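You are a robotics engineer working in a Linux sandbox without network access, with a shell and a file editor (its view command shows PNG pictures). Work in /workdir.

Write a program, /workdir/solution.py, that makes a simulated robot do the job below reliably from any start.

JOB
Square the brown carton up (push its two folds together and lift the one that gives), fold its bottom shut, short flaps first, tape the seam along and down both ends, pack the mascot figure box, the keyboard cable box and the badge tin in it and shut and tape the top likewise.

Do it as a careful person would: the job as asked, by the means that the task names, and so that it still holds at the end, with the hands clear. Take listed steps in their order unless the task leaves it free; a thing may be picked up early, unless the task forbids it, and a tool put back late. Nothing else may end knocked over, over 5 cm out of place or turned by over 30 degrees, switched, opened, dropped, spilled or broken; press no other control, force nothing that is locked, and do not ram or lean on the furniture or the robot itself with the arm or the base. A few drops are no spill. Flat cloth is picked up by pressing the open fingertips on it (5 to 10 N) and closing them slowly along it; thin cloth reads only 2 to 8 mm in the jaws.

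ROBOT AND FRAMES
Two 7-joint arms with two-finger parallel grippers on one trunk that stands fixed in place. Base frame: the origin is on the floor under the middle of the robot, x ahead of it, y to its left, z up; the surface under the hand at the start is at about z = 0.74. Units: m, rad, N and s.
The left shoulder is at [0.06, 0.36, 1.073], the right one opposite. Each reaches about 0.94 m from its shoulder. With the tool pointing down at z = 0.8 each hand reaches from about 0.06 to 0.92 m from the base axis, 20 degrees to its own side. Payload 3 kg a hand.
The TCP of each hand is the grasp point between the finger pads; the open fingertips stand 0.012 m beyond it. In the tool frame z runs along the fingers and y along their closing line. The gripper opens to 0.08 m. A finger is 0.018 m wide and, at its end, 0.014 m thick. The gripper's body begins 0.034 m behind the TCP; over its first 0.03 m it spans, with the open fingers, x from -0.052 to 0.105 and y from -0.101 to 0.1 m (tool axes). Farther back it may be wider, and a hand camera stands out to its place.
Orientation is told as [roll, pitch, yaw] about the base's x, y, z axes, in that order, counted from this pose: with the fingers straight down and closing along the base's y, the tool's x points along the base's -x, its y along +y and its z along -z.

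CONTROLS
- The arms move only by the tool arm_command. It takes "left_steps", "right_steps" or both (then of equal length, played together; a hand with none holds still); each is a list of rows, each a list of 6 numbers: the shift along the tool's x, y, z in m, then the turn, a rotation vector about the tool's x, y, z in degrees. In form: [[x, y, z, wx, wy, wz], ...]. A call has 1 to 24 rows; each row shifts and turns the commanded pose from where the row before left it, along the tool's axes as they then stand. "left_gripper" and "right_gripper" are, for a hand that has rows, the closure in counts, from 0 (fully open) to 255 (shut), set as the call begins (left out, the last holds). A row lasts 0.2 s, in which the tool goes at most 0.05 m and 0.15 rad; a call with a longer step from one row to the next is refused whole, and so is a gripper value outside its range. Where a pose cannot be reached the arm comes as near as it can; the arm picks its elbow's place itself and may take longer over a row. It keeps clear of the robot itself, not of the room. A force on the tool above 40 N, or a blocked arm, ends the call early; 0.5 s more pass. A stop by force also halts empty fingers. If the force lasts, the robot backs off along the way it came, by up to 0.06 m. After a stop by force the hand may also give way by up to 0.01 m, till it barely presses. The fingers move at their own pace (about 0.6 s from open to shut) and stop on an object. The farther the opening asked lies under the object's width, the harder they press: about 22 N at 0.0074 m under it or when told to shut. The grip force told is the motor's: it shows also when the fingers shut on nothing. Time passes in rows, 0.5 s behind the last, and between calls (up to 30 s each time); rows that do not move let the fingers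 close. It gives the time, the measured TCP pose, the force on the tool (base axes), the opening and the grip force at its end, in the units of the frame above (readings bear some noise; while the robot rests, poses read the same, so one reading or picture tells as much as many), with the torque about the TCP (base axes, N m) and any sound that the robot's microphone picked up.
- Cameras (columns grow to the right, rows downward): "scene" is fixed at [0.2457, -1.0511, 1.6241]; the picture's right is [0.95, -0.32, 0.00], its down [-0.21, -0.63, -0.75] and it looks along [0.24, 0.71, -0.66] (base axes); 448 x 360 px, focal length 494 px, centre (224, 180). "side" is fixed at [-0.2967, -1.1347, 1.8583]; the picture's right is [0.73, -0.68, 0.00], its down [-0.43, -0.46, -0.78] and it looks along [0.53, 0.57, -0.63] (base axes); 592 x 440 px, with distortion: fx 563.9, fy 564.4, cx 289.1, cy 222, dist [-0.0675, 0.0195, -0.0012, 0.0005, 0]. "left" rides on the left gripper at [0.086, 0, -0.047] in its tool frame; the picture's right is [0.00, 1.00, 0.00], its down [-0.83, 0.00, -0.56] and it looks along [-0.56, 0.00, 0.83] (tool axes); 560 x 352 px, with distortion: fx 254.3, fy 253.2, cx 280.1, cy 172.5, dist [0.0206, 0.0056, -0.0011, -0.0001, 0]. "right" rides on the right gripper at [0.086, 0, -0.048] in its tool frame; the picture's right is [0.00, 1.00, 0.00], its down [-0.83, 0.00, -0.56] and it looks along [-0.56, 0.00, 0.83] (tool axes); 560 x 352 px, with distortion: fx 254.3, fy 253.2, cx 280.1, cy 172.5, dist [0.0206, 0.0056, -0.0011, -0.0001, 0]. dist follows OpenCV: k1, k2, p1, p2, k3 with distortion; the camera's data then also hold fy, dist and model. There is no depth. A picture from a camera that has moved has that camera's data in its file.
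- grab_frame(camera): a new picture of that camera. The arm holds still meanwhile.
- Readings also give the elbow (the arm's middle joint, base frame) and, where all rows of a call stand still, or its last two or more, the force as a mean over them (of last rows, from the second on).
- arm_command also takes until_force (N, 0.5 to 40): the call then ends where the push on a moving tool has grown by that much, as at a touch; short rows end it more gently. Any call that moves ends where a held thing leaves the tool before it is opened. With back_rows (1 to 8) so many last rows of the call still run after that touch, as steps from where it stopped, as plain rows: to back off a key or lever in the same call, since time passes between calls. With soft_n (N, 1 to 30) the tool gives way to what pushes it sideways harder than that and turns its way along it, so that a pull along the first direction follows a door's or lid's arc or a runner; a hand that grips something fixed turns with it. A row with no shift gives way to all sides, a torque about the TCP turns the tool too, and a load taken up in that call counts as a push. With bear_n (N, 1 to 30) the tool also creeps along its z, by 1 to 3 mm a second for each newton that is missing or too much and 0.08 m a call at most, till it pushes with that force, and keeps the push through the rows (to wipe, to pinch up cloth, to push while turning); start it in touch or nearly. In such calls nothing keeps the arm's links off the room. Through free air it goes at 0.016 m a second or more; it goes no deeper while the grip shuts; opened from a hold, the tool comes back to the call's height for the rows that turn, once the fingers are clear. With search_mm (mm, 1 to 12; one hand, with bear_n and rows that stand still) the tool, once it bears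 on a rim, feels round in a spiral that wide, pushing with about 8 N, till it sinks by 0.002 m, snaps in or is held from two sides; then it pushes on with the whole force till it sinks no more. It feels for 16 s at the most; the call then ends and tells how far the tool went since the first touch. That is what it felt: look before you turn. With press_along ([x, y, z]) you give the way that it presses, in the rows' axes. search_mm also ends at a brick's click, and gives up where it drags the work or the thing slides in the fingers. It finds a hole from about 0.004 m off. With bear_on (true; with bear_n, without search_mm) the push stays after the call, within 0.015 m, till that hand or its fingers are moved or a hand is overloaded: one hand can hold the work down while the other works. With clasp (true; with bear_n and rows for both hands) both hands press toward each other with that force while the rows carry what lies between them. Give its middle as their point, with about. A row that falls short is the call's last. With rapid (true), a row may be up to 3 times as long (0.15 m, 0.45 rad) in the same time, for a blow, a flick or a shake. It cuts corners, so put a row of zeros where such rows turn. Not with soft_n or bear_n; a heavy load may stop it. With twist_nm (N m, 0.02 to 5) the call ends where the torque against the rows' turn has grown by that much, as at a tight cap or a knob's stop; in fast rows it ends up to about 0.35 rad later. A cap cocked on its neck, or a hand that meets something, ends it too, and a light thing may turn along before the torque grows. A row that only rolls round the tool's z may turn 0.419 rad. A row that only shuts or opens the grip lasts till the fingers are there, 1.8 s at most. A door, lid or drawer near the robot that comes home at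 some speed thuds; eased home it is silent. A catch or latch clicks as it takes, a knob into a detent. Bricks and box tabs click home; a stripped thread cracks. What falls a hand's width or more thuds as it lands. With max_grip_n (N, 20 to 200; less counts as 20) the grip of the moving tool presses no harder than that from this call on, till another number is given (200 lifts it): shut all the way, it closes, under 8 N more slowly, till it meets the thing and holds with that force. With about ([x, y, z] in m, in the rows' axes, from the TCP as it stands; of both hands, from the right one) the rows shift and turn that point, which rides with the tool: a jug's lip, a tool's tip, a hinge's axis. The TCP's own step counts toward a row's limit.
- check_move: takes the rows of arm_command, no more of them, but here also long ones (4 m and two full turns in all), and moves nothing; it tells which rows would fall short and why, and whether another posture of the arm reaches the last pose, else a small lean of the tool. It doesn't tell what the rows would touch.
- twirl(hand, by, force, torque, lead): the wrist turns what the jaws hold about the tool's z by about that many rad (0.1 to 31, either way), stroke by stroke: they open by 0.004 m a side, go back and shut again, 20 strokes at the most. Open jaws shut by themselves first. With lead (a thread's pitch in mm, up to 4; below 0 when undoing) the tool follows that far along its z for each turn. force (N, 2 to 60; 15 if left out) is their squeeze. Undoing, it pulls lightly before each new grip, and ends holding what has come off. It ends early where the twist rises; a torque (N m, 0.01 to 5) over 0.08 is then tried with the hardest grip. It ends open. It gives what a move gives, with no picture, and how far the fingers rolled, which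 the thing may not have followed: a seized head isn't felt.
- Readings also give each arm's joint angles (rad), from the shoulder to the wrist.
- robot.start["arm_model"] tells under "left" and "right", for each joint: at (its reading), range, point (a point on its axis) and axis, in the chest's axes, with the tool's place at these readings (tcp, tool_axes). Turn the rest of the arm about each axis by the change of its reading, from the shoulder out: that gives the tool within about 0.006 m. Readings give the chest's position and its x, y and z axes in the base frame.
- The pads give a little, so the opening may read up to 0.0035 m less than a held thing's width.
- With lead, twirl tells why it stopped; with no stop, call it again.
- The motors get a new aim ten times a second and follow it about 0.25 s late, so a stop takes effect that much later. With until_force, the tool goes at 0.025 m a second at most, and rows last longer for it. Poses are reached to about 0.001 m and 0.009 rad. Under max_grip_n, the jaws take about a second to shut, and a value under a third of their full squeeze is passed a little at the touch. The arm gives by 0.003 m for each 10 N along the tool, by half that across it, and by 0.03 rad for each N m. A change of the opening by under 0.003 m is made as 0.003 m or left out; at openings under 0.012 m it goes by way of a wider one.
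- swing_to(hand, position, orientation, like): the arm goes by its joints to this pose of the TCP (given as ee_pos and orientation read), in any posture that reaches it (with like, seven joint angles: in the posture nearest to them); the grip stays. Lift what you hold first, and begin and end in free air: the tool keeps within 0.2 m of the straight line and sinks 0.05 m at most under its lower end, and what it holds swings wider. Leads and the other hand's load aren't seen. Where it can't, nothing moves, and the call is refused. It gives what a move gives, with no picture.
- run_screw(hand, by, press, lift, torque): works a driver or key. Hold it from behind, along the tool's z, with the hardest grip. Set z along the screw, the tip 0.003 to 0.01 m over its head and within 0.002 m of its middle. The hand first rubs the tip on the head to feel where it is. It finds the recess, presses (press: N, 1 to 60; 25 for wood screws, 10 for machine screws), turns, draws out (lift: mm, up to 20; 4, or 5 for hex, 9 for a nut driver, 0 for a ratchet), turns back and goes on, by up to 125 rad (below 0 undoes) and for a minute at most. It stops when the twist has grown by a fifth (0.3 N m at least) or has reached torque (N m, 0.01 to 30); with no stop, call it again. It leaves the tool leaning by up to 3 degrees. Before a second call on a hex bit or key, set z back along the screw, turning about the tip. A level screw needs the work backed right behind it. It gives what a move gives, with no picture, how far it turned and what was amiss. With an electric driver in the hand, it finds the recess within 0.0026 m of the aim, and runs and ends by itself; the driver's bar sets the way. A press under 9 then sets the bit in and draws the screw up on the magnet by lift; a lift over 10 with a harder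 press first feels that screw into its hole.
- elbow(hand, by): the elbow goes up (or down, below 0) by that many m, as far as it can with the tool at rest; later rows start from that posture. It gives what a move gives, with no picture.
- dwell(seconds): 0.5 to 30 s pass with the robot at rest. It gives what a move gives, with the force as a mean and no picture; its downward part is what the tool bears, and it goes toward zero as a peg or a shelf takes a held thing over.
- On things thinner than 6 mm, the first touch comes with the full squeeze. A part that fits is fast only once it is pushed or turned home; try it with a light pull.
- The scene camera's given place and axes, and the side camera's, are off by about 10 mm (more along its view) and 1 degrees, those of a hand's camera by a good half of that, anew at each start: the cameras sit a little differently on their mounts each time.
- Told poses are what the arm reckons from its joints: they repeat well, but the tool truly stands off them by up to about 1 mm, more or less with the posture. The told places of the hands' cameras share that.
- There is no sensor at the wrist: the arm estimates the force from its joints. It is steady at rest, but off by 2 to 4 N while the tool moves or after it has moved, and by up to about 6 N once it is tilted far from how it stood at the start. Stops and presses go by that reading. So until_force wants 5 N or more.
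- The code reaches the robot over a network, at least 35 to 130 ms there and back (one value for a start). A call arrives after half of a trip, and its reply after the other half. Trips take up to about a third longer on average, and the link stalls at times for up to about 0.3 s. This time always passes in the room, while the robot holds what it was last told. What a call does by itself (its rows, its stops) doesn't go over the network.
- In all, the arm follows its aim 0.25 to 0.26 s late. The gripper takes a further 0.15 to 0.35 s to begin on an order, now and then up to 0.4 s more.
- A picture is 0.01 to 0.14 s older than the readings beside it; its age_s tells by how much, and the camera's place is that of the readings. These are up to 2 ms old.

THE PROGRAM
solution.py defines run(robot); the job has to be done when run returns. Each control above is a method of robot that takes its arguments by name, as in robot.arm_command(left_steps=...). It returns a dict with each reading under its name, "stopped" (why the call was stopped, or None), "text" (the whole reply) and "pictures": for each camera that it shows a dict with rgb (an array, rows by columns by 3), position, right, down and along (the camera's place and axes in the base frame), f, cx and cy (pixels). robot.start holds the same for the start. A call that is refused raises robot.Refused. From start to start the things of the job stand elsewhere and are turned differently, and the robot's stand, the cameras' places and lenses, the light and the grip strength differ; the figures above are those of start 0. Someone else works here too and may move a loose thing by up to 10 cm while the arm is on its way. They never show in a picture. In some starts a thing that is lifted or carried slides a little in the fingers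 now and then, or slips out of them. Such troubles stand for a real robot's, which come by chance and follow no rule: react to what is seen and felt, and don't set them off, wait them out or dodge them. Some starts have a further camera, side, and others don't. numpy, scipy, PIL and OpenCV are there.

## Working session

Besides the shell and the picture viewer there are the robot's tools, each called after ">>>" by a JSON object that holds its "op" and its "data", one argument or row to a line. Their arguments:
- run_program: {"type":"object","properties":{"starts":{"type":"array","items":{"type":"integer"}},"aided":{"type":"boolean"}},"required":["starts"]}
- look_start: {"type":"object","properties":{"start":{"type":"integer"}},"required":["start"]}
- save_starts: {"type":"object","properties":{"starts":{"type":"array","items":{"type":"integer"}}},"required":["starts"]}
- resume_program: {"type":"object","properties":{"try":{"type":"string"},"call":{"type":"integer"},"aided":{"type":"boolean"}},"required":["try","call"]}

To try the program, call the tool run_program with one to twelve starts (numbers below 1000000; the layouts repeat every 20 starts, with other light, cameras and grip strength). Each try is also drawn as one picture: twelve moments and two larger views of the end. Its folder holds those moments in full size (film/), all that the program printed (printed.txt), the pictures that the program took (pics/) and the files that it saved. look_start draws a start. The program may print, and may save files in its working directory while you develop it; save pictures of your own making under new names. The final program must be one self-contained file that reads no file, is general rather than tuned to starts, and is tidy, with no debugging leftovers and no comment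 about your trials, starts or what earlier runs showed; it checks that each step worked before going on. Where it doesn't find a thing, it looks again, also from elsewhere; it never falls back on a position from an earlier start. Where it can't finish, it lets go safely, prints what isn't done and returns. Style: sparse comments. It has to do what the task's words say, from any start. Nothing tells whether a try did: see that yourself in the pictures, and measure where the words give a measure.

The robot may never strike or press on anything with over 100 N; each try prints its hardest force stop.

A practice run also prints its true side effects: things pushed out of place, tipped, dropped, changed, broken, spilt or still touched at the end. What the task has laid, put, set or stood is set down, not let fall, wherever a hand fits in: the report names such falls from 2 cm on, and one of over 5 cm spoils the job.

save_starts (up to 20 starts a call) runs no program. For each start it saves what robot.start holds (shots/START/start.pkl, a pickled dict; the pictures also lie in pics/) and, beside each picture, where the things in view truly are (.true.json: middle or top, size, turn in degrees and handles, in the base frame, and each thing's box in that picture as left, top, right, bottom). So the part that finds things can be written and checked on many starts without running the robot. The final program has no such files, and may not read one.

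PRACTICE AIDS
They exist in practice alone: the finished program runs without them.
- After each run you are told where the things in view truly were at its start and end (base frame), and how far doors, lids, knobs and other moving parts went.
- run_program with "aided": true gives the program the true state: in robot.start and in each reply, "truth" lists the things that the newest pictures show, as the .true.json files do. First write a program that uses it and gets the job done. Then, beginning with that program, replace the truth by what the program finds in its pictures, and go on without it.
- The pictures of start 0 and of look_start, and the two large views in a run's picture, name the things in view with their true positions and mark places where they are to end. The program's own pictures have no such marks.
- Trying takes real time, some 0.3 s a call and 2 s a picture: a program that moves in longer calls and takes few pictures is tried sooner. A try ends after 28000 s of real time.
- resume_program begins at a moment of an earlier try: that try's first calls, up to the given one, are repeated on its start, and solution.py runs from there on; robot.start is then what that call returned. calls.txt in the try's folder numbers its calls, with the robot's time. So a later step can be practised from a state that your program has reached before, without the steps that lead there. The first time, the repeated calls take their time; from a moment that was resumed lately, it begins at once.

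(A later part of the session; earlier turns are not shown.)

>>> {"op": "run_program", "data": {
  "starts": [20,21,22,24,26,27,28,30,32,33,35,36],
  "aided": true
}}

```text
start 20: the program ran to its end; ended at 568 s after 437 calls; force stops 0; side effects: none; picture: runs/078_start20/film.png
truly, at the start (base frame, m): brown carton middle [0.515, -0.175, 0.742], turned -90.0 degrees; mascot figure box middle [0.445, 0.006, 0.767], turned 174.0 degrees; brown carton inside top [0.47, -0.175, 0.818], turned -90.0 degrees; keyboard cable box middle [0.461, 0.1, 0.762], turned 170.0 degrees; badge tin middle [0.477, 0.194, 0.761], turned 170.0 degrees; brown carton back bottom flap middle [0.426, -0.325, 0.751], turned to 0.0 degrees (shut 90.0, open 0.0); brown carton back wall middle [0.515, -0.325, 0.751], turned to 178.0 degrees (shut 90.0, open 0.0); brown carton right wall middle [0.515, -0.355, 0.744], turned to 2.0 degrees (shut 90.0, open 0.0); brown carton back top flap middle [0.604, -0.325, 0.751], turned to 0.0 degrees (shut 90.0, open 0.0); brown carton front bottom flap middle [0.426, -0.175, 0.742], turned to 0.0 degrees (shut 90.0, open 0.0); red tape gun middle [0.535, -0.525, 0.769], turned 10.0 degrees; brown carton left bottom flap middle [0.43, -0.145, 0.748], turned to 0.0 degrees (shut 90.0, open 0.0); brown carton left wall middle [0.515, -0.145, 0.748], turned to 2.0 degrees (shut 90.0, open 0.0); brown carton front top flap middle [0.604, -0.175, 0.742], turned to 0.0 degrees (shut 90.0, open 0.0); brown carton left top flap middle [0.6, -0.145, 0.748], turned to 0.0 degrees (shut 90.0, open 0.0); purple lead middle [0.655, 0.295, 0.743]
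truly, at the end (base frame, m): brown carton middle [0.438, -0.284, 0.866], turned -57.0 degrees; mascot figure box middle [0.445, 0.006, 0.767], turned 174.0 degrees; brown carton inside top [0.502, -0.242, 0.911], turned -57.0 degrees; keyboard cable box middle [0.461, 0.1, 0.762], turned 170.0 degrees; badge tin middle [0.477, 0.194, 0.761], turned 170.0 degrees; brown carton right bottom flap middle [0.54, -0.299, 0.913], turned to 90.0 degrees (shut 90.0, open 0.0); brown carton right wall middle [0.561, -0.331, 0.866], turned to 89.9 degrees (shut 90.0, open 0.0); brown carton front bottom flap middle [0.47, -0.263, 0.917], turned to 90.3 degrees (shut 90.0, open 0.0); brown carton back bottom flap middle [0.535, -0.221, 0.917], turned to 90.3 degrees (shut 90.0, open 0.0); purple lead middle [0.655, 0.295, 0.743]; red tape gun middle [0.478, -0.662, 0.767], turned 102.0 degrees
truly, parts that move: brown carton back bottom flap turns from 90 (shut) to 0 (open) degrees: 0 at the start, 0 to 90.3 on the way, 90.3 at the end; brown carton back wall turns from 90 (shut) to 0 (open) degrees: 178 at the start, 45 to 178 on the way, 90.1 at the end; brown carton right wall turns from 90 (shut) to 0 (open) degrees: 2 at the start, 2 to 135 on the way, 89.9 at the end; brown carton back top flap turns from 90 (shut) to 0 (open) degrees: 0 at the start, 0 to 1.2 on the way, 1.1 at the end; brown carton front bottom flap turns from 90 (shut) to 0 (open) degrees: 0 at the start, -2.1 to 90.3 on the way, 90.3 at the end; brown carton left bottom flap turns from 90 (shut) to 0 (open) degrees: 0 at the start, 0 to 123.5 on the way, 90 at the end; brown carton left wall turns from 90 (shut) to 0 (open) degrees: 2 at the start, 2 to 135 on the way, 89.9 at the end; brown carton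 front top flap turns from 90 (shut) to 0 (open) degrees: 0 at the start, 0 to 1.5 on the way, 1.1 at the end
Could not tape the bottom: the tape gun is not seen
Could not tape the bottom: the tape gun is not seen
Could not tape the bottom: the tape gun is not seen
Could not tape the bottom: the tape gun is not seen
Could not tape the bottom: the tape gun is not seen
NOT DONE tapeB

start 21: the program ran to its end; ended at 787 s after 604 calls; force stops 1, the hardest at 46 N; side effects: none; picture: runs/078_start21/film.png
truly, at the start (base frame, m): brown carton middle [0.544, -0.041, 0.742], turned -106.0 degrees; mascot figure box middle [0.609, 0.194, 0.767], turned 95.0 degrees; brown carton inside top [0.501, -0.029, 0.818], turned -106.0 degrees; keyboard cable box middle [0.704, 0.196, 0.762], turned 91.0 degrees; badge tin middle [0.799, 0.199, 0.761], turned 91.0 degrees; brown carton back top flap middle [0.588, -0.209, 0.751], turned to 0.0 degrees (shut 90.0, open 0.0); brown carton right top flap middle [0.576, -0.237, 0.744], turned to -0.0 degrees (shut 90.0, open 0.0); brown carton back wall middle [0.503, -0.185, 0.751], turned to 178.0 degrees (shut 90.0, open 0.0); brown carton right wall middle [0.494, -0.214, 0.744], turned to 2.0 degrees (shut 90.0, open 0.0); prize board middle [0.704, 0.196, 0.743], turned 91.0 degrees; brown carton front top flap middle [0.629, -0.065, 0.742], turned to 0.0 degrees (shut 90.0, open 0.0); brown carton back bottom flap middle [0.417, -0.161, 0.751], turned to 0.0 degrees (shut 90.0, open 0.0); brown carton left top flap middle [0.634, -0.035, 0.748], turned to 0.0 degrees (shut 90.0, open 0.0); brown carton right bottom flap middle [0.413, -0.191, 0.744], turned to -0.0 degrees (shut 90.0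, open 0.0); red tape gun middle [0.617, -0.411, 0.769], turned 13.0 degrees; purple lead middle [0.705, 0.395, 0.743]
truly, at the end (base frame, m): brown carton middle [0.471, -0.158, 0.866], turned -58.0 degrees; mascot figure box middle [0.609, 0.194, 0.767], turned 95.0 degrees; brown carton inside top [0.536, -0.117, 0.911], turned -58.0 degrees; keyboard cable box middle [0.704, 0.196, 0.762], turned 91.0 degrees; badge tin middle [0.799, 0.199, 0.761], turned 91.0 degrees; red tape gun middle [0.727, -0.39, 0.789], turned 152.0 degrees; brown carton right bottom flap middle [0.572, -0.175, 0.915], turned to 87.2 degrees (shut 90.0, open 0.0)
truly, parts that move: brown carton back top flap turns from 90 (shut) to 0 (open) degrees: 0 at the start, 0 to 1.6 on the way, 0.9 at the end; brown carton right top flap turns from 90 (shut) to 0 (open) degrees: -0 at the start, -0 to 0.6 on the way, 0.6 at the end; brown carton back wall turns from 90 (shut) to 0 (open) degrees: 178 at the start, 45 to 178 on the way, 90.1 at the end; brown carton right wall turns from 90 (shut) to 0 (open) degrees: 2 at the start, 2 to 135 on the way, 89.9 at the end; brown carton front top flap turns from 90 (shut) to 0 (open) degrees: 0 at the start, -1.5 to 0.9 on the way, 0.4 at the end; brown carton back bottom flap turns from 90 (shut) to 0 (open) degrees: 0 at the start, 0 to 90.3 on the way, 52.3 at the end; brown carton left top flap turns from 90 (shut) to 0 (open) degrees: 0 at the start, 0 to 0 on the way, 0 at the end; brown carton right bottom flap turns from 90 (shut) to 0 (open) degrees: -0 at the start, -0 to 121.2 on the way, 87.2 at the end
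Could not tape the bottom: stopped in row 5 (right hand): the force on the tool passed its limit at 46 N (the readings are from after the stop); the commanded pose is now the measured one
Could not tape the bottom: the tape gun is not back in its place
Could not tape the bottom: the tape gun is not seen
Could not tape the bottom: the tape gun is not seen
Could not tape the bottom: the tape gun is not seen
NOT DONE tapeB

start 22: the program ran to its end; ended at 712 s after 447 calls; force stops 0; side effects: none; picture: runs/078_start22/film.png
truly, at the start (base frame, m): brown carton middle [0.415, -0.075, 0.742], turned -90.0 degrees; mascot figure box middle [0.322, 0.142, 0.767], turned 88.0 degrees; brown carton inside top [0.37, -0.075, 0.818], turned -90.0 degrees; keyboard cable box middle [0.416, 0.132, 0.762], turned 84.0 degrees; badge tin middle [0.51, 0.122, 0.761], turned 84.0 degrees; brown carton back top flap middle [0.504, -0.225, 0.751], turned to 0.0 degrees (shut 90.0, open 0.0); brown carton back wall middle [0.415, -0.225, 0.751], turned to 178.0 degrees (shut 90.0, open 0.0); brown carton right wall middle [0.415, -0.255, 0.744], turned to 2.0 degrees (shut 90.0, open 0.0); brown carton front top flap middle [0.504, -0.075, 0.742], turned to 0.0 degrees (shut 90.0, open 0.0); brown carton left top flap middle [0.5, -0.045, 0.748], turned to 0.0 degrees (shut 90.0, open 0.0); red tape gun middle [0.434, -0.409, 0.769], turned 17.0 degrees; brown carton back bottom flap middle [0.326, -0.225, 0.751], turned to 0.0 degrees (shut 90.0, open 0.0); brown carton left wall middle [0.415, -0.045, 0.748], turned to 2.0 degrees (shut 90.0, open 0.0); brown carton right bottom flap middle [0.33, -0.255, 0.744], turned to -0.0 degrees (shut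 90.0, open 0.0); carton leaflet middle [0.787, -0.148, 0.873], turned -80.0 degrees; brown carton front bottom flap middle [0.326, -0.075, 0.742], turned to 0.0 degrees (shut 90.0, open 0.0)
truly, at the end (base frame, m): brown carton middle [0.414, -0.175, 0.866], turned -57.0 degrees; mascot figure box middle [0.322, 0.142, 0.767], turned 88.0 degrees; brown carton inside top [0.478, -0.133, 0.911], turned -57.0 degrees; keyboard cable box middle [0.416, 0.132, 0.762], turned 84.0 degrees; badge tin middle [0.51, 0.122, 0.761], turned 84.0 degrees; brown carton left bottom flap middle [0.441, -0.075, 0.913], turned to 89.9 degrees (shut 90.0, open 0.0); brown carton right bottom flap middle [0.516, -0.19, 0.913], turned to 89.9 degrees (shut 90.0, open 0.0); brown carton front bottom flap middle [0.446, -0.154, 0.917], turned to 90.2 degrees (shut 90.0, open 0.0); brown carton left wall middle [0.42, -0.043, 0.866], turned to 89.9 degrees (shut 90.0, open 0.0); brown carton back bottom flap middle [0.511, -0.112, 0.917], turned to 90.2 degrees (shut 90.0, open 0.0); brown carton right wall middle [0.537, -0.222, 0.866], turned to 89.9 degrees (shut 90.0, open 0.0); brown carton back wall middle [0.543, -0.091, 0.866], turned to 90.1 degrees (shut 90.0, open 0.0); brown carton left top flap middle [0.42, -0.043, 0.782], turned to 0.0 degrees (shut 90.0, open 0.0); brown carton right top flap middle [0.537, -0.222, 0.782], turned to 0.0 degrees (shut 90.0, open 0.0); red tape gun middle [0.43, -0.411, 0.769], turned 17.0 degrees; brown carton front top flap middle [0.414, -0.175, 0.778], turned to -0.2 degrees (shut 90.0, open 0.0)
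truly, parts that move: brown carton back top flap turns from 90 (shut) to 0 (open) degrees: 0 at the start, -0.6 to 1.3 on the way, 0.9 at the end; brown carton back wall turns from 90 (shut) to 0 (open) degrees: 178 at the start, 45 to 178 on the way, 90.1 at the end; brown carton right wall turns from 90 (shut) to 0 (open) degrees: 2 at the start, 2 to 135 on the way, 89.9 at the end; brown carton front top flap turns from 90 (shut) to 0 (open) degrees: 0 at the start, -0.4 to 1.6 on the way, -0.2 at the end; brown carton left top flap turns from 90 (shut) to 0 (open) degrees: 0 at the start, 0 to 0 on the way, 0 at the end; brown carton back bottom flap turns from 90 (shut) to 0 (open) degrees: 0 at the start, 0 to 90.3 on the way, 90.2 at the end; brown carton left wall turns from 90 (shut) to 0 (open) degrees: 2 at the start, 2 to 135 on the way, 89.9 at the end; brown carton right bottom flap turns from 90 (shut) to 0 (open) degrees: -0 at the start, -0 to 123.8 on the way, 89.9 at the end
Could not tape the bottom: the held thing left the tool
Done

start 24: the program ran to its end; ended at 745 s after 452 calls; force stops 1, the hardest at 40 N; side effects: none; picture: runs/078_start24/film.png
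truly, at the start (base frame, m): brown carton middle [0.409, -0.116, 0.742], turned -87.0 degrees; mascot figure box middle [0.512, 0.142, 0.767], turned -83.0 degrees; brown carton inside top [0.364, -0.118, 0.818], turned -87.0 degrees; keyboard cable box middle [0.417, 0.137, 0.762], turned -87.0 degrees; badge tin middle [0.323, 0.131, 0.761], turned -87.0 degrees; prize board middle [0.417, 0.137, 0.743], turned -87.0 degrees; brown carton back top flap middle [0.506, -0.26, 0.751], turned to 0.0 degrees (shut 90.0, open 0.0); brown carton back wall middle [0.418, -0.265, 0.751], turned to 178.0 degrees (shut 90.0, open 0.0); brown carton right top flap middle [0.504, -0.29, 0.744], turned to -0.0 degrees (shut 90.0, open 0.0); brown carton right wall middle [0.419, -0.295, 0.744], turned to 2.0 degrees (shut 90.0, open 0.0); brown carton front top flap middle [0.497, -0.11, 0.742], turned to 0.0 degrees (shut 90.0, open 0.0); brown carton back bottom flap middle [0.329, -0.27, 0.751], turned to 0.0 degrees (shut 90.0, open 0.0); brown carton left top flap middle [0.492, -0.08, 0.748], turned to 0.0 degrees (shut 90.0, open 0.0); purple lead middle [0.555, 0.345, 0.743]; brown carton right bottom flap middle [0.334, -0.3, 0.744], turned to -0.0 degrees (shut 90.0, open 0.0); red tape gun middle [0.43, -0.448, 0.769], turned 7.0 degrees
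truly, at the end (base frame, m): brown carton middle [0.53, -0.05, 0.866], turned 123.0 degrees; mascot figure box middle [0.517, 0.148, 0.767], turned -81.0 degrees; brown carton inside top [0.466, -0.093, 0.911], turned 123.0 degrees; keyboard cable box middle [0.417, 0.137, 0.762], turned -87.0 degrees; badge tin middle [0.323, 0.131, 0.761], turned -87.0 degrees; brown carton right bottom flap middle [0.428, -0.035, 0.913], turned to 90.0 degrees (shut 90.0, open 0.0); brown carton left bottom flap middle [0.504, -0.15, 0.913], turned to 90.0 degrees (shut 90.0, open 0.0); brown carton back bottom flap middle [0.434, -0.114, 0.917], turned to 90.3 degrees (shut 90.0, open 0.0); brown carton right wall middle [0.407, -0.004, 0.866], turned to 89.9 degrees (shut 90.0, open 0.0); brown carton left wall middle [0.524, -0.182, 0.866], turned to 89.9 degrees (shut 90.0, open 0.0); brown carton front bottom flap middle [0.498, -0.071, 0.917], turned to 90.3 degrees (shut 90.0, open 0.0); brown carton back wall middle [0.402, -0.135, 0.866], turned to 90.1 degrees (shut 90.0, open 0.0); brown carton right top flap middle [0.407, -0.003, 0.782], turned to 0.0 degrees (shut 90.0, open 0.0); brown carton left top flap middle [0.524, -0.182, 0.782], turned to 0.0 degrees (shut 90.0, open 0.0); brown carton back top flap middle [0.402, -0.135, 0.778], turned to 1.1 degrees (shut 90.0, open 0.0); brown carton front top flap middle [0.53, -0.051, 0.778], turned to 0.8 degrees (shut 90.0, open 0.0)
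truly, parts that move: brown carton back top flap turns from 90 (shut) to 0 (open) degrees: 0 at the start, 0 to 1.5 on the way, 1.1 at the end; brown carton back wall turns from 90 (shut) to 0 (open) degrees: 178 at the start, 45 to 178 on the way, 90.1 at the end; brown carton right top flap turns from 90 (shut) to 0 (open) degrees: -0 at the start, -0 to -0 on the way, 0 at the end; brown carton right wall turns from 90 (shut) to 0 (open) degrees: 2 at the start, 2 to 135 on the way, 89.9 at the end; brown carton front top flap turns from 90 (shut) to 0 (open) degrees: 0 at the start, -0.1 to 1.5 on the way, 0.8 at the end; brown carton back bottom flap turns from 90 (shut) to 0 (open) degrees: 0 at the start, -0.5 to 90.3 on the way, 90.3 at the end; brown carton left top flap turns from 90 (shut) to 0 (open) degrees: 0 at the start, 0 to 0 on the way, 0 at the end; brown carton right bottom flap turns from 90 (shut) to 0 (open) degrees: -0 at the start, -0 to 123.1 on the way, 90 at the end
Could not tape the bottom: the held thing left the tool
Could not tape the bottom: the held thing left the tool
Could not tape the bottom: the held thing left the tool
Done

start 26: the program ran to its end; ended at 831 s after 501 calls; force stops 0; side effects: none; picture: runs/078_start26/film.png
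truly, at the start (base frame, m): brown carton middle [0.564, -0.187, 0.742], turned -114.0 degrees; mascot figure box middle [0.735, 0.062, 0.767], turned -90.0 degrees; brown carton inside top [0.523, -0.169, 0.818], turned -114.0 degrees; keyboard cable box middle [0.64, 0.068, 0.762], turned -94.0 degrees; badge tin middle [0.545, 0.075, 0.761], turned -94.0 degrees; brown carton back bottom flap middle [0.421, -0.287, 0.751], turned to 0.0 degrees (shut 90.0, open 0.0); brown carton back wall middle [0.502, -0.323, 0.751], turned to 178.0 degrees (shut 90.0, open 0.0); brown carton right bottom flap middle [0.412, -0.316, 0.744], turned to -0.0 degrees (shut 90.0, open 0.0); brown carton right wall middle [0.489, -0.351, 0.744], turned to 2.0 degrees (shut 90.0, open 0.0); brown carton front bottom flap middle [0.483, -0.15, 0.742], turned to 0.0 degrees (shut 90.0, open 0.0); prize board middle [0.64, 0.068, 0.743], turned -94.0 degrees; brown carton back top flap middle [0.583, -0.36, 0.751], turned to 0.0 degrees (shut 90.0, open 0.0); brown carton left bottom flap middle [0.499, -0.124, 0.748], turned to 0.0 degrees (shut 90.0, open 0.0); brown carton right top flap middle [0.567, -0.386, 0.744], turned to -0.0 degrees (shut 90.0, open 0.0); brown carton left wall middle [0.576, -0.159, 0.748], turned to 2.0 degrees (shut 90.0, open 0.0); brown carton front top flap middle [0.645, -0.223, 0.742], turned to 0.0 degrees (shut 90.0, open 0.0)
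truly, at the end (base frame, m): brown carton middle [0.459, -0.201, 0.866], turned -57.0 degrees; mascot figure box middle [0.735, 0.062, 0.767], turned -90.0 degrees; brown carton inside top [0.524, -0.16, 0.911], turned -57.0 degrees; keyboard cable box middle [0.64, 0.068, 0.762], turned -94.0 degrees; badge tin middle [0.545, 0.075, 0.761], turned -94.0 degrees; brown carton left bottom flap middle [0.487, -0.102, 0.913], turned to 89.9 degrees (shut 90.0, open 0.0); brown carton right bottom flap middle [0.561, -0.217, 0.913], turned to 89.9 degrees (shut 90.0, open 0.0); brown carton front bottom flap middle [0.491, -0.181, 0.917], turned to 90.2 degrees (shut 90.0, open 0.0); brown carton left wall middle [0.466, -0.07, 0.866], turned to 89.9 degrees (shut 90.0, open 0.0); brown carton back bottom flap middle [0.556, -0.139, 0.917], turned to 90.2 degrees (shut 90.0, open 0.0); brown carton right wall middle [0.582, -0.249, 0.866], turned to 89.9 degrees (shut 90.0, open 0.0); brown carton back wall middle [0.588, -0.118, 0.866], turned to 90.1 degrees (shut 90.0, open 0.0); brown carton left top flap middle [0.466, -0.07, 0.782], turned to 0.0 degrees (shut 90.0, open 0.0); brown carton right top flap middle [0.581, -0.249, 0.782], turned to 1.2 degrees (shut 90.0, open 0.0); brown carton front top flap middle [0.459, -0.201, 0.778], turned to -0.0 degrees (shut 90.0, open 0.0); brown carton back top flap middle [0.588, -0.118, 0.778], turned to 0.5 degrees (shut 90.0, open 0.0)
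truly, parts that move: brown carton back bottom flap turns from 90 (shut) to 0 (open) degrees: 0 at the start, 0 to 90.3 on the way, 90.2 at the end; brown carton back wall turns from 90 (shut) to 0 (open) degrees: 178 at the start, 45 to 178 on the way, 90.1 at the end; brown carton right bottom flap turns from 90 (shut) to 0 (open) degrees: -0 at the start, -0 to 120.4 on the way, 89.9 at the end; brown carton right wall turns from 90 (shut) to 0 (open) degrees: 2 at the start, 2 to 135 on the way, 89.9 at the end; brown carton front bottom flap turns from 90 (shut) to 0 (open) degrees: 0 at the start, -2.2 to 90.3 on the way, 90.2 at the end; brown carton back top flap turns from 90 (shut) to 0 (open) degrees: 0 at the start, -1.1 to 2.1 on the way, 0.5 at the end; brown carton left bottom flap turns from 90 (shut) to 0 (open) degrees: 0 at the start, 0 to 121.4 on the way, 89.9 at the end; brown carton right top flap turns from 90 (shut) to 0 (open) degrees: -0 at the start, -0 to 1.4 on the way, 1.2 at the end
Could not tape the bottom: the held thing left the tool
Could not tape the bottom: the held thing left the tool
Done

start 27: the program ran to its end; ended at 495 s after 315 calls; force stops 0; side effects: none; picture: runs/078_start27/film.png
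truly, at the start (base frame, m): brown carton middle [0.511, -0.201, 0.742], turned -78.0 degrees; mascot figure box middle [0.583, 0.029, 0.767], turned -90.0 degrees; brown carton inside top [0.467, -0.21, 0.818], turned -78.0 degrees; keyboard cable box middle [0.488, 0.036, 0.762], turned -94.0 degrees; badge tin middle [0.394, 0.043, 0.761], turned -94.0 degrees; brown carton back wall middle [0.543, -0.347, 0.751], turned to 178.0 degrees (shut 90.0, open 0.0); brown carton back bottom flap middle [0.456, -0.366, 0.751], turned to 0.0 degrees (shut 90.0, open 0.0); brown carton right bottom flap middle [0.467, -0.395, 0.744], turned to -0.0 degrees (shut 90.0, open 0.0); brown carton back top flap middle [0.63, -0.328, 0.751], turned to 0.0 degrees (shut 90.0, open 0.0); brown carton right top flap middle [0.633, -0.358, 0.744], turned to -0.0 degrees (shut 90.0, open 0.0); red tape gun middle [0.525, -0.541, 0.769], turned 18.0 degrees; field recorder middle [0.83, 0.135, 0.77], turned -90.0 degrees; blue lead middle [0.684, 0.245, 0.743]; purple lead middle [0.605, 0.245, 0.743]; headphone amp middle [0.83, 0.265, 0.777], turned -90.0 degrees; brown carton front bottom flap middle [0.424, -0.22, 0.742], turned to 0.1 degrees (shut 90.0, open 0.0)
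truly, at the end (base frame, m): brown carton middle [0.424, -0.1, 0.866], turned -146.0 degrees; mascot figure box middle [0.583, 0.029, 0.767], turned -90.0 degrees; brown carton inside top [0.467, -0.164, 0.911], turned -146.0 degrees; keyboard cable box middle [0.488, 0.036, 0.762], turned -94.0 degrees; badge tin middle [0.394, 0.043, 0.761], turned -94.0 degrees; brown carton left bottom flap middle [0.524, -0.126, 0.913], turned to 90.0 degrees (shut 90.0, open 0.0); brown carton left wall middle [0.556, -0.105, 0.866], turned to 89.9 degrees (shut 90.0, open 0.0); brown carton back bottom flap middle [0.488, -0.196, 0.917], turned to 90.2 degrees (shut 90.0, open 0.0); brown carton right bottom flap middle [0.409, -0.202, 0.913], turned to 90.0 degrees (shut 90.0, open 0.0); brown carton front bottom flap middle [0.445, -0.132, 0.917], turned to 90.3 degrees (shut 90.0, open 0.0); brown carton right wall middle [0.378, -0.223, 0.866], turned to 89.9 degrees (shut 90.0, open 0.0); brown carton back wall middle [0.509, -0.228, 0.866], turned to 90.1 degrees (shut 90.0, open 0.0); brown carton left top flap middle [0.555, -0.106, 0.782], turned to 1.5 degrees (shut 90.0, open 0.0); brown carton back top flap middle [0.509, -0.228, 0.778], turned to 1.1 degrees (shut 90.0, open 0.0); brown carton right top flap middle [0.378, -0.223, 0.782], turned to 0.0 degrees (shut 90.0, open 0.0); brown carton front top flap middle [0.425, -0.101, 0.778], turned to 1.1 degrees (shut 90.0, open 0.0)
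truly, parts that move: brown carton back wall turns from 90 (shut) to 0 (open) degrees: 178 at the start, 45 to 178 on the way, 90.1 at the end; brown carton back bottom flap turns from 90 (shut) to 0 (open) degrees: 0 at the start, 0 to 90.3 on the way, 90.2 at the end; brown carton right bottom flap turns from 90 (shut) to 0 (open) degrees: -0 at the start, -0 to 126.1 on the way, 90 at the end; brown carton back top flap turns from 90 (shut) to 0 (open) degrees: 0 at the start, 0 to 1.2 on the way, 1.1 at the end; brown carton right top flap turns from 90 (shut) to 0 (open) degrees: -0 at the start, -0 to -0 on the way, 0 at the end; brown carton front bottom flap turns from 90 (shut) to 0 (open) degrees: 0.1 at the start, -2.3 to 90.3 on the way, 90.3 at the end; brown carton left wall turns from 90 (shut) to 0 (open) degrees: 2 at the start, 2 to 135 on the way, 89.9 at the end; brown carton front top flap turns from 90 (shut) to 0 (open) degrees: 0.1 at the start, 0 to 1.8 on the way, 1.1 at the end
Could not tape the bottom: the held thing left the tool
Could not tape the bottom: the held thing left the tool
Could not tape the bottom: left hand out of reach, approached as far as the arm can
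Could not tape the bottom: left hand out of reach, approached as far as the arm can
Could not tape the bottom: left hand out of reach, approached as far as the arm can
NOT DONE tapeB

start 28: the program ran to its end; ended at 662 s after 476 calls; force stops 0; side effects: none; picture: runs/078_start28/film.png
truly, at the start (base frame, m): mascot figure box middle [0.667, 0.139, 0.767], turned -80.0 degrees; brown carton inside top [0.367, -0.13, 0.818], turned -76.0 degrees; keyboard cable box middle [0.573, 0.13, 0.762], turned -84.0 degrees; badge tin middle [0.478, 0.12, 0.761], turned -84.0 degrees; prize board middle [0.573, 0.13, 0.743], turned -84.0 degrees; purple lead middle [0.605, 0.345, 0.743]; blue lead middle [0.684, 0.345, 0.743]; field recorder middle [0.83, 0.235, 0.77], turned -90.0 degrees; brown carton back wall middle [0.447, -0.264, 0.751], turned to 178.0 degrees (shut 90.0, open 0.0); brown carton back top flap middle [0.533, -0.243, 0.751], turned to 0.0 degrees (shut 90.0, open 0.0); brown carton back bottom flap middle [0.361, -0.286, 0.751], turned to 0.0 degrees (shut 90.0, open 0.0); headphone amp middle [0.83, 0.365, 0.777], turned -90.0 degrees; brown carton left wall middle [0.403, -0.09, 0.748], turned to 2.0 degrees (shut 90.0, open 0.0); brown carton front top flap middle [0.496, -0.097, 0.742], turned to 0.0 degrees (shut 90.0, open 0.0); brown carton front bottom flap middle [0.324, -0.141, 0.742], turned to 0.0 degrees (shut 90.0, open 0.0); brown carton left top flap middle [0.485, -0.069, 0.748], turned to 0.0 degrees (shut 90.0, open 0.0)
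truly, at the end (base frame, m): brown carton middle [0.555, -0.115, 0.866], turned 123.0 degrees; mascot figure box middle [0.667, 0.139, 0.767], turned -80.0 degrees; brown carton inside top [0.49, -0.157, 0.911], turned 123.0 degrees; keyboard cable box middle [0.573, 0.13, 0.762], turned -84.0 degrees; badge tin middle [0.478, 0.12, 0.761], turned -84.0 degrees; brown carton left bottom flap middle [0.528, -0.215, 0.913], turned to 90.0 degrees (shut 90.0, open 0.0); purple t-shirt middle [0.712, -0.663, 0.783], its own corners (two of the hem, then the upper outer ends) [[0.705, -0.568, 0.743], [0.731, -0.672, 0.742], [0.562, -0.605, 0.747], [0.772, -0.593, 0.741]], the middle of its top edge [0.681, -0.772, 0.745], 12% lying open; brown carton left wall middle [0.549, -0.247, 0.866], turned to 89.9 degrees (shut 90.0, open 0.0); red tape gun middle [0.498, -0.508, 0.767], turned 115.0 degrees; purple lead middle [0.605, 0.345, 0.743]; blue lead middle [0.684, 0.345, 0.743]
truly, parts that move: brown carton back wall turns from 90 (shut) to 0 (open) degrees: 178 at the start, 45 to 178 on the way, 90.1 at the end; brown carton back top flap turns from 90 (shut) to 0 (open) degrees: 0 at the start, 0 to 1.4 on the way, 0.6 at the end; brown carton back bottom flap turns from 90 (shut) to 0 (open) degrees: 0 at the start, 0 to 90.3 on the way, 90.3 at the end; brown carton left wall turns from 90 (shut) to 0 (open) degrees: 2 at the start, 2 to 135 on the way, 89.9 at the end; brown carton front top flap turns from 90 (shut) to 0 (open) degrees: 0 at the start, 0 to 1.4 on the way, 0.9 at the end; brown carton front bottom flap turns from 90 (shut) to 0 (open) degrees: 0 at the start, -7 to 90.3 on the way, 90.3 at the end; brown carton left top flap turns from 90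 (shut) to 0 (open) degrees: 0 at the start, 0 to 0.4 on the way, 0.4 at the end; brown carton left bottom flap turns from 90 (shut) to 0 (open) degrees: 0 at the start, 0 to 116.1 on the way, 90 at the end
Could not tape the bottom: the held thing left the tool
Could not tape the bottom: stopped (right hand): the held thing left the tool; the commanded pose is now the measured one
Could not tape the bottom: the tape gun is not seen
Could not tape the bottom: the tape gun is not seen
Could not tape the bottom: the tape gun is not seen
NOT DONE tapeB

start 30: the program ran to its end; ended at 618 s after 486 calls; force stops 0; side effects: none; picture: runs/078_start30/film.png
truly, at the start (base frame, m): brown carton middle [0.499, -0.027, 0.742], turned -104.0 degrees; mascot figure box middle [0.472, 0.374, 0.767], turned 16.0 degrees; brown carton inside top [0.456, -0.016, 0.818], turned -104.0 degrees; keyboard cable box middle [0.492, 0.281, 0.762], turned 12.0 degrees; badge tin middle [0.513, 0.188, 0.761], turned 12.0 degrees; prize board middle [0.492, 0.281, 0.743], turned 12.0 degrees; brown carton left wall middle [0.506, 0.002, 0.748], turned to 2.0 degrees (shut 90.0, open 0.0); brown carton back wall middle [0.463, -0.172, 0.751], turned to 178.0 degrees (shut 90.0, open 0.0); brown carton front bottom flap middle [0.413, -0.006, 0.742], turned to 0.0 degrees (shut 90.0, open 0.0); brown carton left bottom flap middle [0.424, 0.023, 0.748], turned to 0.0 degrees (shut 90.0, open 0.0); brown carton back bottom flap middle [0.377, -0.151, 0.751], turned to 0.0 degrees (shut 90.0, open 0.0); brown carton left top flap middle [0.589, -0.018, 0.748], turned to 0.0 degrees (shut 90.0, open 0.0); brown carton front top flap middle [0.585, -0.048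, 0.742], turned to 0.0 degrees (shut 90.0, open 0.0); brown carton back top flap middle [0.549, -0.194, 0.751], turned to 0.0 degrees (shut 90.0, open 0.0); brown carton right wall middle [0.456, -0.202, 0.744], turned to 2.0 degrees (shut 90.0, open 0.0); purple lead middle [0.655, 0.445, 0.743]
truly, at the end (base frame, m): brown carton middle [0.427, -0.146, 0.866], turned -57.0 degrees; mascot figure box middle [0.472, 0.374, 0.767], turned 16.0 degrees; brown carton inside top [0.492, -0.104, 0.911], turned -57.0 degrees; keyboard cable box middle [0.492, 0.281, 0.762], turned 12.0 degrees; badge tin middle [0.513, 0.188, 0.761], turned 12.0 degrees; purple t-shirt middle [0.763, -0.563, 0.782], its own corners (two of the hem, then the upper outer ends) [[0.755, -0.468, 0.743], [0.781, -0.572, 0.742], [0.629, -0.488, 0.751], [0.822, -0.493, 0.741]], the middle of its top edge [0.731, -0.672, 0.745], 12% lying open; red tape gun middle [0.615, -0.392, 0.769], turned 122.0 degrees
truly, parts that move: brown carton left wall turns from 90 (shut) to 0 (open) degrees: 2 at the start, 2 to 135 on the way, 89.9 at the end; brown carton back wall turns from 90 (shut) to 0 (open) degrees: 178 at the start, 45 to 178 on the way, 90.1 at the end; brown carton front bottom flap turns from 90 (shut) to 0 (open) degrees: 0 at the start, -2 to 90.3 on the way, 52.4 at the end; brown carton left bottom flap turns from 90 (shut) to 0 (open) degrees: 0 at the start, 0 to 122.9 on the way, 87.1 at the end; brown carton back bottom flap turns from 90 (shut) to 0 (open) degrees: 0 at the start, 0 to 90.3 on the way, 52.4 at the end; brown carton left top flap turns from 90 (shut) to 0 (open) degrees: 0 at the start, 0 to 0 on the way, 0 at the end; brown carton front top flap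 turns from 90 (shut) to 0 (open) degrees: 0 at the start, 0 to 1.6 on the way, 0.9 at the end; brown carton back top flap turns from 90 (shut) to 0 (open) degrees: 0 at the start, 0 to 1.5 on the way, 1.3 at the end
Could not tape the bottom: the tape gun is not seen
Could not tape the bottom: the tape gun is not seen
Could not tape the bottom: the tape gun is not seen
Could not tape the bottom: the tape gun is not seen
Could not tape the bottom: the tape gun is not seen
NOT DONE tapeB

start 32: the program ran to its end; ended at 815 s after 519 calls; force stops 1, the hardest at 40 N; side effects: none; picture: runs/078_start32/film.png
truly, at the start (base frame, m): brown carton middle [0.418, -0.16, 0.742], turned -94.0 degrees; mascot figure box middle [0.502, 0.095, 0.767], turned -73.0 degrees; brown carton inside top [0.374, -0.157, 0.818], turned -94.0 degrees; keyboard cable box middle [0.409, 0.074, 0.762], turned -77.0 degrees; badge tin middle [0.316, 0.053, 0.761], turned -77.0 degrees; brown carton back top flap middle [0.498, -0.315, 0.751], turned to 0.0 degrees (shut 90.0, open 0.0); carton leaflet middle [0.778, -0.253, 0.873], turned -73.0 degrees; brown carton back wall middle [0.409, -0.31, 0.751], turned to 178.0 degrees (shut 90.0, open 0.0); brown carton front top flap middle [0.507, -0.166, 0.742], turned to 0.0 degrees (shut 90.0, open 0.0); brown carton right wall middle [0.407, -0.34, 0.744], turned to 2.0 degrees (shut 90.0, open 0.0); prize board middle [0.409, 0.074, 0.743], turned -77.0 degrees; brown carton left top flap middle [0.505, -0.135, 0.748], turned to 0.0 degrees (shut 90.0, open 0.0); brown carton left wall middle [0.42, -0.13, 0.748], turned to 2.0 degrees (shut 90.0, open 0.0); red tape gun middle [0.43, -0.527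, 0.769], turned 8.0 degrees; brown carton back bottom flap middle [0.32, -0.304, 0.751], turned to 0.0 degrees (shut 90.0, open 0.0); brown carton right bottom flap middle [0.322, -0.334, 0.744], turned to -0.0 degrees (shut 90.0, open 0.0)
truly, at the end (base frame, m): brown carton middle [0.53, -0.101, 0.866], turned 123.0 degrees; mascot figure box middle [0.502, 0.095, 0.767], turned -73.0 degrees; brown carton inside top [0.466, -0.143, 0.911], turned 123.0 degrees; keyboard cable box middle [0.409, 0.074, 0.762], turned -77.0 degrees; badge tin middle [0.316, 0.053, 0.761], turned -77.0 degrees; brown carton right bottom flap middle [0.428, -0.085, 0.913], turned to 90.0 degrees (shut 90.0, open 0.0); brown carton left bottom flap middle [0.503, -0.2, 0.913], turned to 90.0 degrees (shut 90.0, open 0.0); brown carton back bottom flap middle [0.433, -0.164, 0.917], turned to 90.3 degrees (shut 90.0, open 0.0); brown carton right wall middle [0.408, -0.053, 0.866], turned to 89.9 degrees (shut 90.0, open 0.0); brown carton left wall middle [0.524, -0.232, 0.866], turned to 89.9 degrees (shut 90.0, open 0.0); brown carton front bottom flap middle [0.498, -0.122, 0.917], turned to 90.3 degrees (shut 90.0, open 0.0); brown carton back wall middle [0.401, -0.184, 0.866], turned to 90.1 degrees (shut 90.0, open 0.0); brown carton right top flap middle [0.408, -0.053, 0.782], turned to -0.0 degrees (shut 90.0, open 0.0); brown carton left top flap middle [0.524, -0.232, 0.782], turned to 0.0 degrees (shut 90.0, open 0.0); brown carton back top flap middle [0.401, -0.185, 0.778], turned to -0.4 degrees (shut 90.0, open 0.0); prize board middle [0.409, 0.074, 0.743], turned -77.0 degrees
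truly, parts that move: brown carton back top flap turns from 90 (shut) to 0 (open) degrees: 0 at the start, -0.7 to 1.7 on the way, -0.4 at the end; brown carton back wall turns from 90 (shut) to 0 (open) degrees: 178 at the start, 45 to 178 on the way, 90.1 at the end; brown carton front top flap turns from 90 (shut) to 0 (open) degrees: 0 at the start, -0.1 to 1.4 on the way, 0.6 at the end; brown carton right wall turns from 90 (shut) to 0 (open) degrees: 2 at the start, 2 to 135 on the way, 89.9 at the end; brown carton left top flap turns from 90 (shut) to 0 (open) degrees: 0 at the start, 0 to 0 on the way, 0 at the end; brown carton left wall turns from 90 (shut) to 0 (open) degrees: 2 at the start, 2 to 135 on the way, 89.9 at the end; brown carton back bottom flap turns from 90 (shut) to 0 (open) degrees: 0 at the start, 0 to 90.3 on the way, 90.3 at the end; brown carton right bottom flap turns from 90 (shut) to 0 (open) degrees: -0 at the start, -0 to 119.8 on the way, 90 at the end
Could not tape the bottom: the tape gun is not back in its place
Could not tape the bottom: the held thing left the tool
Done

start 33: the program ran to its end; ended at 607 s after 376 calls; force stops 0; side effects: none; picture: runs/078_start33/film.png
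truly, at the start (base frame, m): brown carton middle [0.551, -0.074, 0.742], turned -97.0 degrees; mascot figure box middle [0.48, 0.305, 0.767], turned 4.0 degrees; brown carton inside top [0.507, -0.068, 0.818], turned -97.0 degrees; keyboard cable box middle [0.481, 0.21, 0.762], turned 0.0 degrees; badge tin middle [0.481, 0.115, 0.761], turned 0.0 degrees; brown carton back top flap middle [0.622, -0.233, 0.751], turned to 0.0 degrees (shut 90.0, open 0.0); brown carton back wall middle [0.534, -0.222, 0.751], turned to 178.0 degrees (shut 90.0, open 0.0); prize board middle [0.481, 0.21, 0.743], turned 0.0 degrees; brown carton right wall middle [0.531, -0.253, 0.744], turned to 2.0 degrees (shut 90.0, open 0.0); brown carton front top flap middle [0.64, -0.084, 0.742], turned to 0.0 degrees (shut 90.0, open 0.0); brown carton left top flap middle [0.639, -0.053, 0.748], turned to 0.0 degrees (shut 90.0, open 0.0); carton leaflet middle [0.874, -0.236, 0.873], turned -74.0 degrees; brown carton left wall middle [0.555, -0.044, 0.748], turned to 2.0 degrees (shut 90.0, open 0.0); brown carton back bottom flap middle [0.446, -0.212, 0.751], turned to 0.0 degrees (shut 90.0, open 0.0); purple lead middle [0.655, 0.395, 0.743]; brown carton right bottom flap middle [0.446, -0.243, 0.744], turned to -0.0 degrees (shut 90.0, open 0.0)
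truly, at the end (base frame, m): brown carton middle [0.415, -0.169, 0.866], turned -57.0 degrees; mascot figure box middle [0.48, 0.305, 0.767], turned 4.0 degrees; brown carton inside top [0.48, -0.128, 0.911], turned -57.0 degrees; keyboard cable box middle [0.481, 0.21, 0.762], turned 0.0 degrees; badge tin middle [0.481, 0.115, 0.761], turned 0.0 degrees; brown carton left bottom flap middle [0.443, -0.07, 0.913], turned to 89.9 degrees (shut 90.0, open 0.0); brown carton right bottom flap middle [0.517, -0.186, 0.913], turned to 89.9 degrees (shut 90.0, open 0.0); brown carton front bottom flap middle [0.447, -0.149, 0.917], turned to 90.2 degrees (shut 90.0, open 0.0); brown carton left wall middle [0.422, -0.038, 0.866], turned to 89.9 degrees (shut 90.0, open 0.0); brown carton back bottom flap middle [0.512, -0.107, 0.917], turned to 90.2 degrees (shut 90.0, open 0.0); brown carton right wall middle [0.538, -0.218, 0.866], turned to 89.9 degrees (shut 90.0, open 0.0); brown carton back wall middle [0.545, -0.086, 0.866], turned to 90.1 degrees (shut 90.0, open 0.0); brown carton left top flap middle [0.422, -0.038, 0.782], turned to 0.0 degrees (shut 90.0, open 0.0); brown carton right top flap middle [0.538, -0.218, 0.782], turned to 0.0 degrees (shut 90.0, open 0.0); brown carton front top flap middle [0.415, -0.169, 0.778], turned to 0.2 degrees (shut 90.0, open 0.0); red tape gun middle [0.549, -0.425, 0.769], turned 9.0 degrees
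truly, parts that move: brown carton back top flap turns from 90 (shut) to 0 (open) degrees: 0 at the start, -1.6 to 1.6 on the way, 0.7 at the end; brown carton back wall turns from 90 (shut) to 0 (open) degrees: 178 at the start, 45 to 178 on the way, 90.1 at the end; brown carton right wall turns from 90 (shut) to 0 (open) degrees: 2 at the start, 2 to 135 on the way, 89.9 at the end; brown carton front top flap turns from 90 (shut) to 0 (open) degrees: 0 at the start, -1.3 to 1.5 on the way, 0.2 at the end; brown carton left top flap turns from 90 (shut) to 0 (open) degrees: 0 at the start, 0 to 0 on the way, 0 at the end; brown carton left wall turns from 90 (shut) to 0 (open) degrees: 2 at the start, 2 to 135 on the way, 89.9 at the end; brown carton back bottom flap turns from 90 (shut) to 0 (open) degrees: 0 at the start, 0 to 90.3 on the way, 90.2 at the end; brown carton right bottom flap turns from 90 (shut) to 0 (open) degrees: -0 at the start, -0 to 122.8 on the way, 89.9 at the end
Could not tape the bottom: the held thing left the tool
Done

start 35: the program ran to its end; ended at 681 s after 561 calls; force stops 0; side effects: none; picture: runs/078_start35/film.png
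truly, at the start (base frame, m): brown carton middle [0.398, -0.161, 0.742], turned -6.0 degrees; mascot figure box middle [0.406, 0.229, 0.767], turned 11.0 degrees; brown carton inside top [0.393, -0.206, 0.818], turned -6.0 degrees; keyboard cable box middle [0.419, 0.135, 0.762], turned 7.0 degrees; badge tin middle [0.431, 0.04, 0.761], turned 7.0 degrees; field recorder middle [0.78, 0.185, 0.77], turned -90.0 degrees; red tape gun middle [0.43, -0.49, 0.769], turned -1.0 degrees; brown carton back bottom flap middle [0.538, -0.266, 0.751], turned to 0.0 degrees (shut 90.0, open 0.0); blue lead middle [0.634, 0.295, 0.743]; brown carton front bottom flap middle [0.389, -0.25, 0.742], turned to 0.0 degrees (shut 90.0, open 0.0); brown carton left bottom flap middle [0.359, -0.243, 0.748], turned to 0.0 degrees (shut 90.0, open 0.0); headphone amp middle [0.78, 0.315, 0.777], turned -90.0 degrees; purple lead middle [0.555, 0.295, 0.743]; brown carton back wall middle [0.547, -0.178, 0.751], turned to 178.0 degrees (shut 90.0, open 0.0); brown carton left wall middle [0.368, -0.158, 0.748], turned to 2.0 degrees (shut 90.0, open 0.0); prize board middle [0.419, 0.135, 0.743], turned 7.0 degrees
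truly, at the end (base frame, m): brown carton middle [0.427, -0.233, 0.866], turned -57.0 degrees; mascot figure box middle [0.407, 0.229, 0.767], turned 11.0 degrees; brown carton inside top [0.492, -0.191, 0.911], turned -57.0 degrees; keyboard cable box middle [0.419, 0.135, 0.762], turned 7.0 degrees; badge tin middle [0.431, 0.04, 0.761], turned 7.0 degrees; brown carton right bottom flap middle [0.529, -0.249, 0.915], turned to 87.1 degrees (shut 90.0, open 0.0); brown carton right wall middle [0.55, -0.281, 0.866], turned to 89.9 degrees (shut 90.0, open 0.0); red tape gun middle [0.543, -0.547, 0.771], turned 146.0 degrees; brown carton front bottom flap middle [0.453, -0.217, 0.94], turned to 52.3 degrees (shut 90.0, open 0.0); blue lead middle [0.634, 0.295, 0.743]; purple t-shirt middle [0.662, -0.712, 0.78], its own corners (two of the hem, then the upper outer ends) [[0.652, -0.613, 0.745], [0.682, -0.724, 0.742], [0.532, -0.634, 0.752], [0.722, -0.643, 0.741]], the middle of its top edge [0.631, -0.822, 0.745], 12% lying open; headphone amp middle [0.78, 0.315, 0.777], turned -90.0 degrees; purple lead middle [0.555, 0.295, 0.743]; brown carton back bottom flap middle [0.531, -0.166, 0.94], turned to 52.3 degrees (shut 90.0, open 0.0)
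truly, parts that move: brown carton back bottom flap turns from 90 (shut) to 0 (open) degrees: 0 at the start, 0 to 90.3 on the way, 52.3 at the end; brown carton front bottom flap turns from 90 (shut) to 0 (open) degrees: 0 at the start, -2.3 to 90.3 on the way, 52.3 at the end; brown carton left bottom flap turns from 90 (shut) to 0 (open) degrees: 0 at the start, 0 to 120.4 on the way, 87.1 at the end; brown carton back wall turns from 90 (shut) to 0 (open) degrees: 178 at the start, 45 to 178 on the way, 90.1 at the end; brown carton left wall turns from 90 (shut) to 0 (open) degrees: 2 at the start, 2 to 135 on the way, 89.9 at the end; brown carton back top flap turns from 90 (shut) to 0 (open) degrees: 0 at the start, 0 to 1.1 on the way, 0.9 at the end; brown carton right top flap turns from 90 (shut) to 0 (open) degrees: -0 at the start, -0 to -0 on the way, -0 at the end; brown carton front top flap turns from 90 (shut) to 0 (open) degrees: 0 at the start, -0.1 to 1.3 on the way, 0.9 at the end
Could not square the carton up: left hand out of reach, approached as far as the arm can
Could not square the carton up: left hand out of reach, approached as far as the arm can
Could not square the carton up: left hand out of reach, approached as far as the arm can
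Could not tape the bottom: the tape gun is not seen
Could not tape the bottom: the tape gun is not seen
Could not tape the bottom: the tape gun is not seen
Could not tape the bottom: the tape gun is not seen
Could not tape the bottom: the tape gun is not seen
NOT DONE tapeB

start 36: the program ran to its end; ended at 759 s after 476 calls; force stops 0; side effects: none; picture: runs/078_start36/film.png
truly, at the start (base frame, m): brown carton middle [0.485, -0.023, 0.742], turned -76.0 degrees; mascot figure box middle [0.478, 0.212, 0.767], turned 87.0 degrees; brown carton inside top [0.442, -0.034, 0.818], turned -76.0 degrees; keyboard cable box middle [0.572, 0.202, 0.762], turned 84.0 degrees; badge tin middle [0.667, 0.191, 0.761], turned 84.0 degrees; brown carton back wall middle [0.52, -0.169, 0.751], turned to 178.0 degrees (shut 90.0, open 0.0); prize board middle [0.572, 0.202, 0.743], turned 84.0 degrees; brown carton back top flap middle [0.607, -0.148, 0.751], turned to 0.0 degrees (shut 90.0, open 0.0); brown carton back bottom flap middle [0.434, -0.19, 0.751], turned to 0.0 degrees (shut 90.0, open 0.0); brown carton right bottom flap middle [0.445, -0.218, 0.744], turned to -0.0 degrees (shut 90.0, open 0.0); brown carton left wall middle [0.478, 0.006, 0.748], turned to 2.0 degrees (shut 90.0, open 0.0); brown carton front top flap middle [0.572, -0.003, 0.742], turned to 0.0 degrees (shut 90.0, open 0.0); brown carton left top flap middle [0.561, 0.026, 0.748], turned to 0.0 degrees (shut 90.0, open 0.0); brown carton front bottom flap middle [0.399, -0.044, 0.742], turned to 0.0 degrees (shut 90.0, open 0.0); brown carton left bottom flap middle [0.396, -0.014, 0.748], turned to 0.0 degrees (shut 90.0, open 0.0); purple lead middle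 [0.605, 0.445, 0.743]
truly, at the end (base frame, m): brown carton middle [0.415, -0.081, 0.866], turned -57.0 degrees; mascot figure box middle [0.478, 0.212, 0.767], turned 87.0 degrees; brown carton inside top [0.479, -0.039, 0.911], turned -57.0 degrees; keyboard cable box middle [0.572, 0.202, 0.762], turned 84.0 degrees; badge tin middle [0.667, 0.191, 0.761], turned 84.0 degrees; brown carton left bottom flap middle [0.442, 0.019, 0.913], turned to 89.9 degrees (shut 90.0, open 0.0); brown carton right bottom flap middle [0.517, -0.096, 0.913], turned to 89.9 degrees (shut 90.0, open 0.0); brown carton front bottom flap middle [0.447, -0.06, 0.917], turned to 90.2 degrees (shut 90.0, open 0.0); brown carton left wall middle [0.421, 0.051, 0.866], turned to 89.9 degrees (shut 90.0, open 0.0); brown carton back bottom flap middle [0.512, -0.018, 0.917], turned to 90.2 degrees (shut 90.0, open 0.0); brown carton right wall middle [0.537, -0.128, 0.866], turned to 89.9 degrees (shut 90.0, open 0.0); brown carton back wall middle [0.544, 0.003, 0.866], turned to 90.1 degrees (shut 90.0, open 0.0); brown carton left top flap middle [0.422, 0.049, 0.782], turned to 2.6 degrees (shut 90.0, open 0.0); brown carton right top flap middle [0.537, -0.128, 0.782], turned to 0.4 degrees (shut 90.0, open 0.0); brown carton front top flap middle [0.414, -0.081, 0.778], turned to -0.7 degrees (shut 90.0, open 0.0); red tape gun middle [0.486, -0.361, 0.769], turned 15.0 degrees
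truly, parts that move: brown carton back wall turns from 90 (shut) to 0 (open) degrees: 178 at the start, 45 to 178 on the way, 90.1 at the end; brown carton back top flap turns from 90 (shut) to 0 (open) degrees: 0 at the start, -0.7 to 1.2 on the way, 0.6 at the end; brown carton back bottom flap turns from 90 (shut) to 0 (open) degrees: 0 at the start, -0.1 to 90.3 on the way, 90.2 at the end; brown carton right bottom flap turns from 90 (shut) to 0 (open) degrees: -0 at the start, -0 to 120.8 on the way, 89.9 at the end; brown carton left wall turns from 90 (shut) to 0 (open) degrees: 2 at the start, 2 to 135 on the way, 89.9 at the end; brown carton front top flap turns from 90 (shut) to 0 (open) degrees: 0 at the start, -1.4 to 1.5 on the way, -0.7 at the end; brown carton left top flap turns from 90 (shut) to 0 (open) degrees: 0 at the start, 0 to 2.6 on the way, 2.6 at the end; brown carton front bottom flap turns from 90 (shut) to 0 (open) degrees: 0 at the start, -2.1 to 90.3 on the way, 90.2 at the end
Could not tape the bottom: the held thing left the tool
Could not tape the bottom: the held thing left the tool
Done
```

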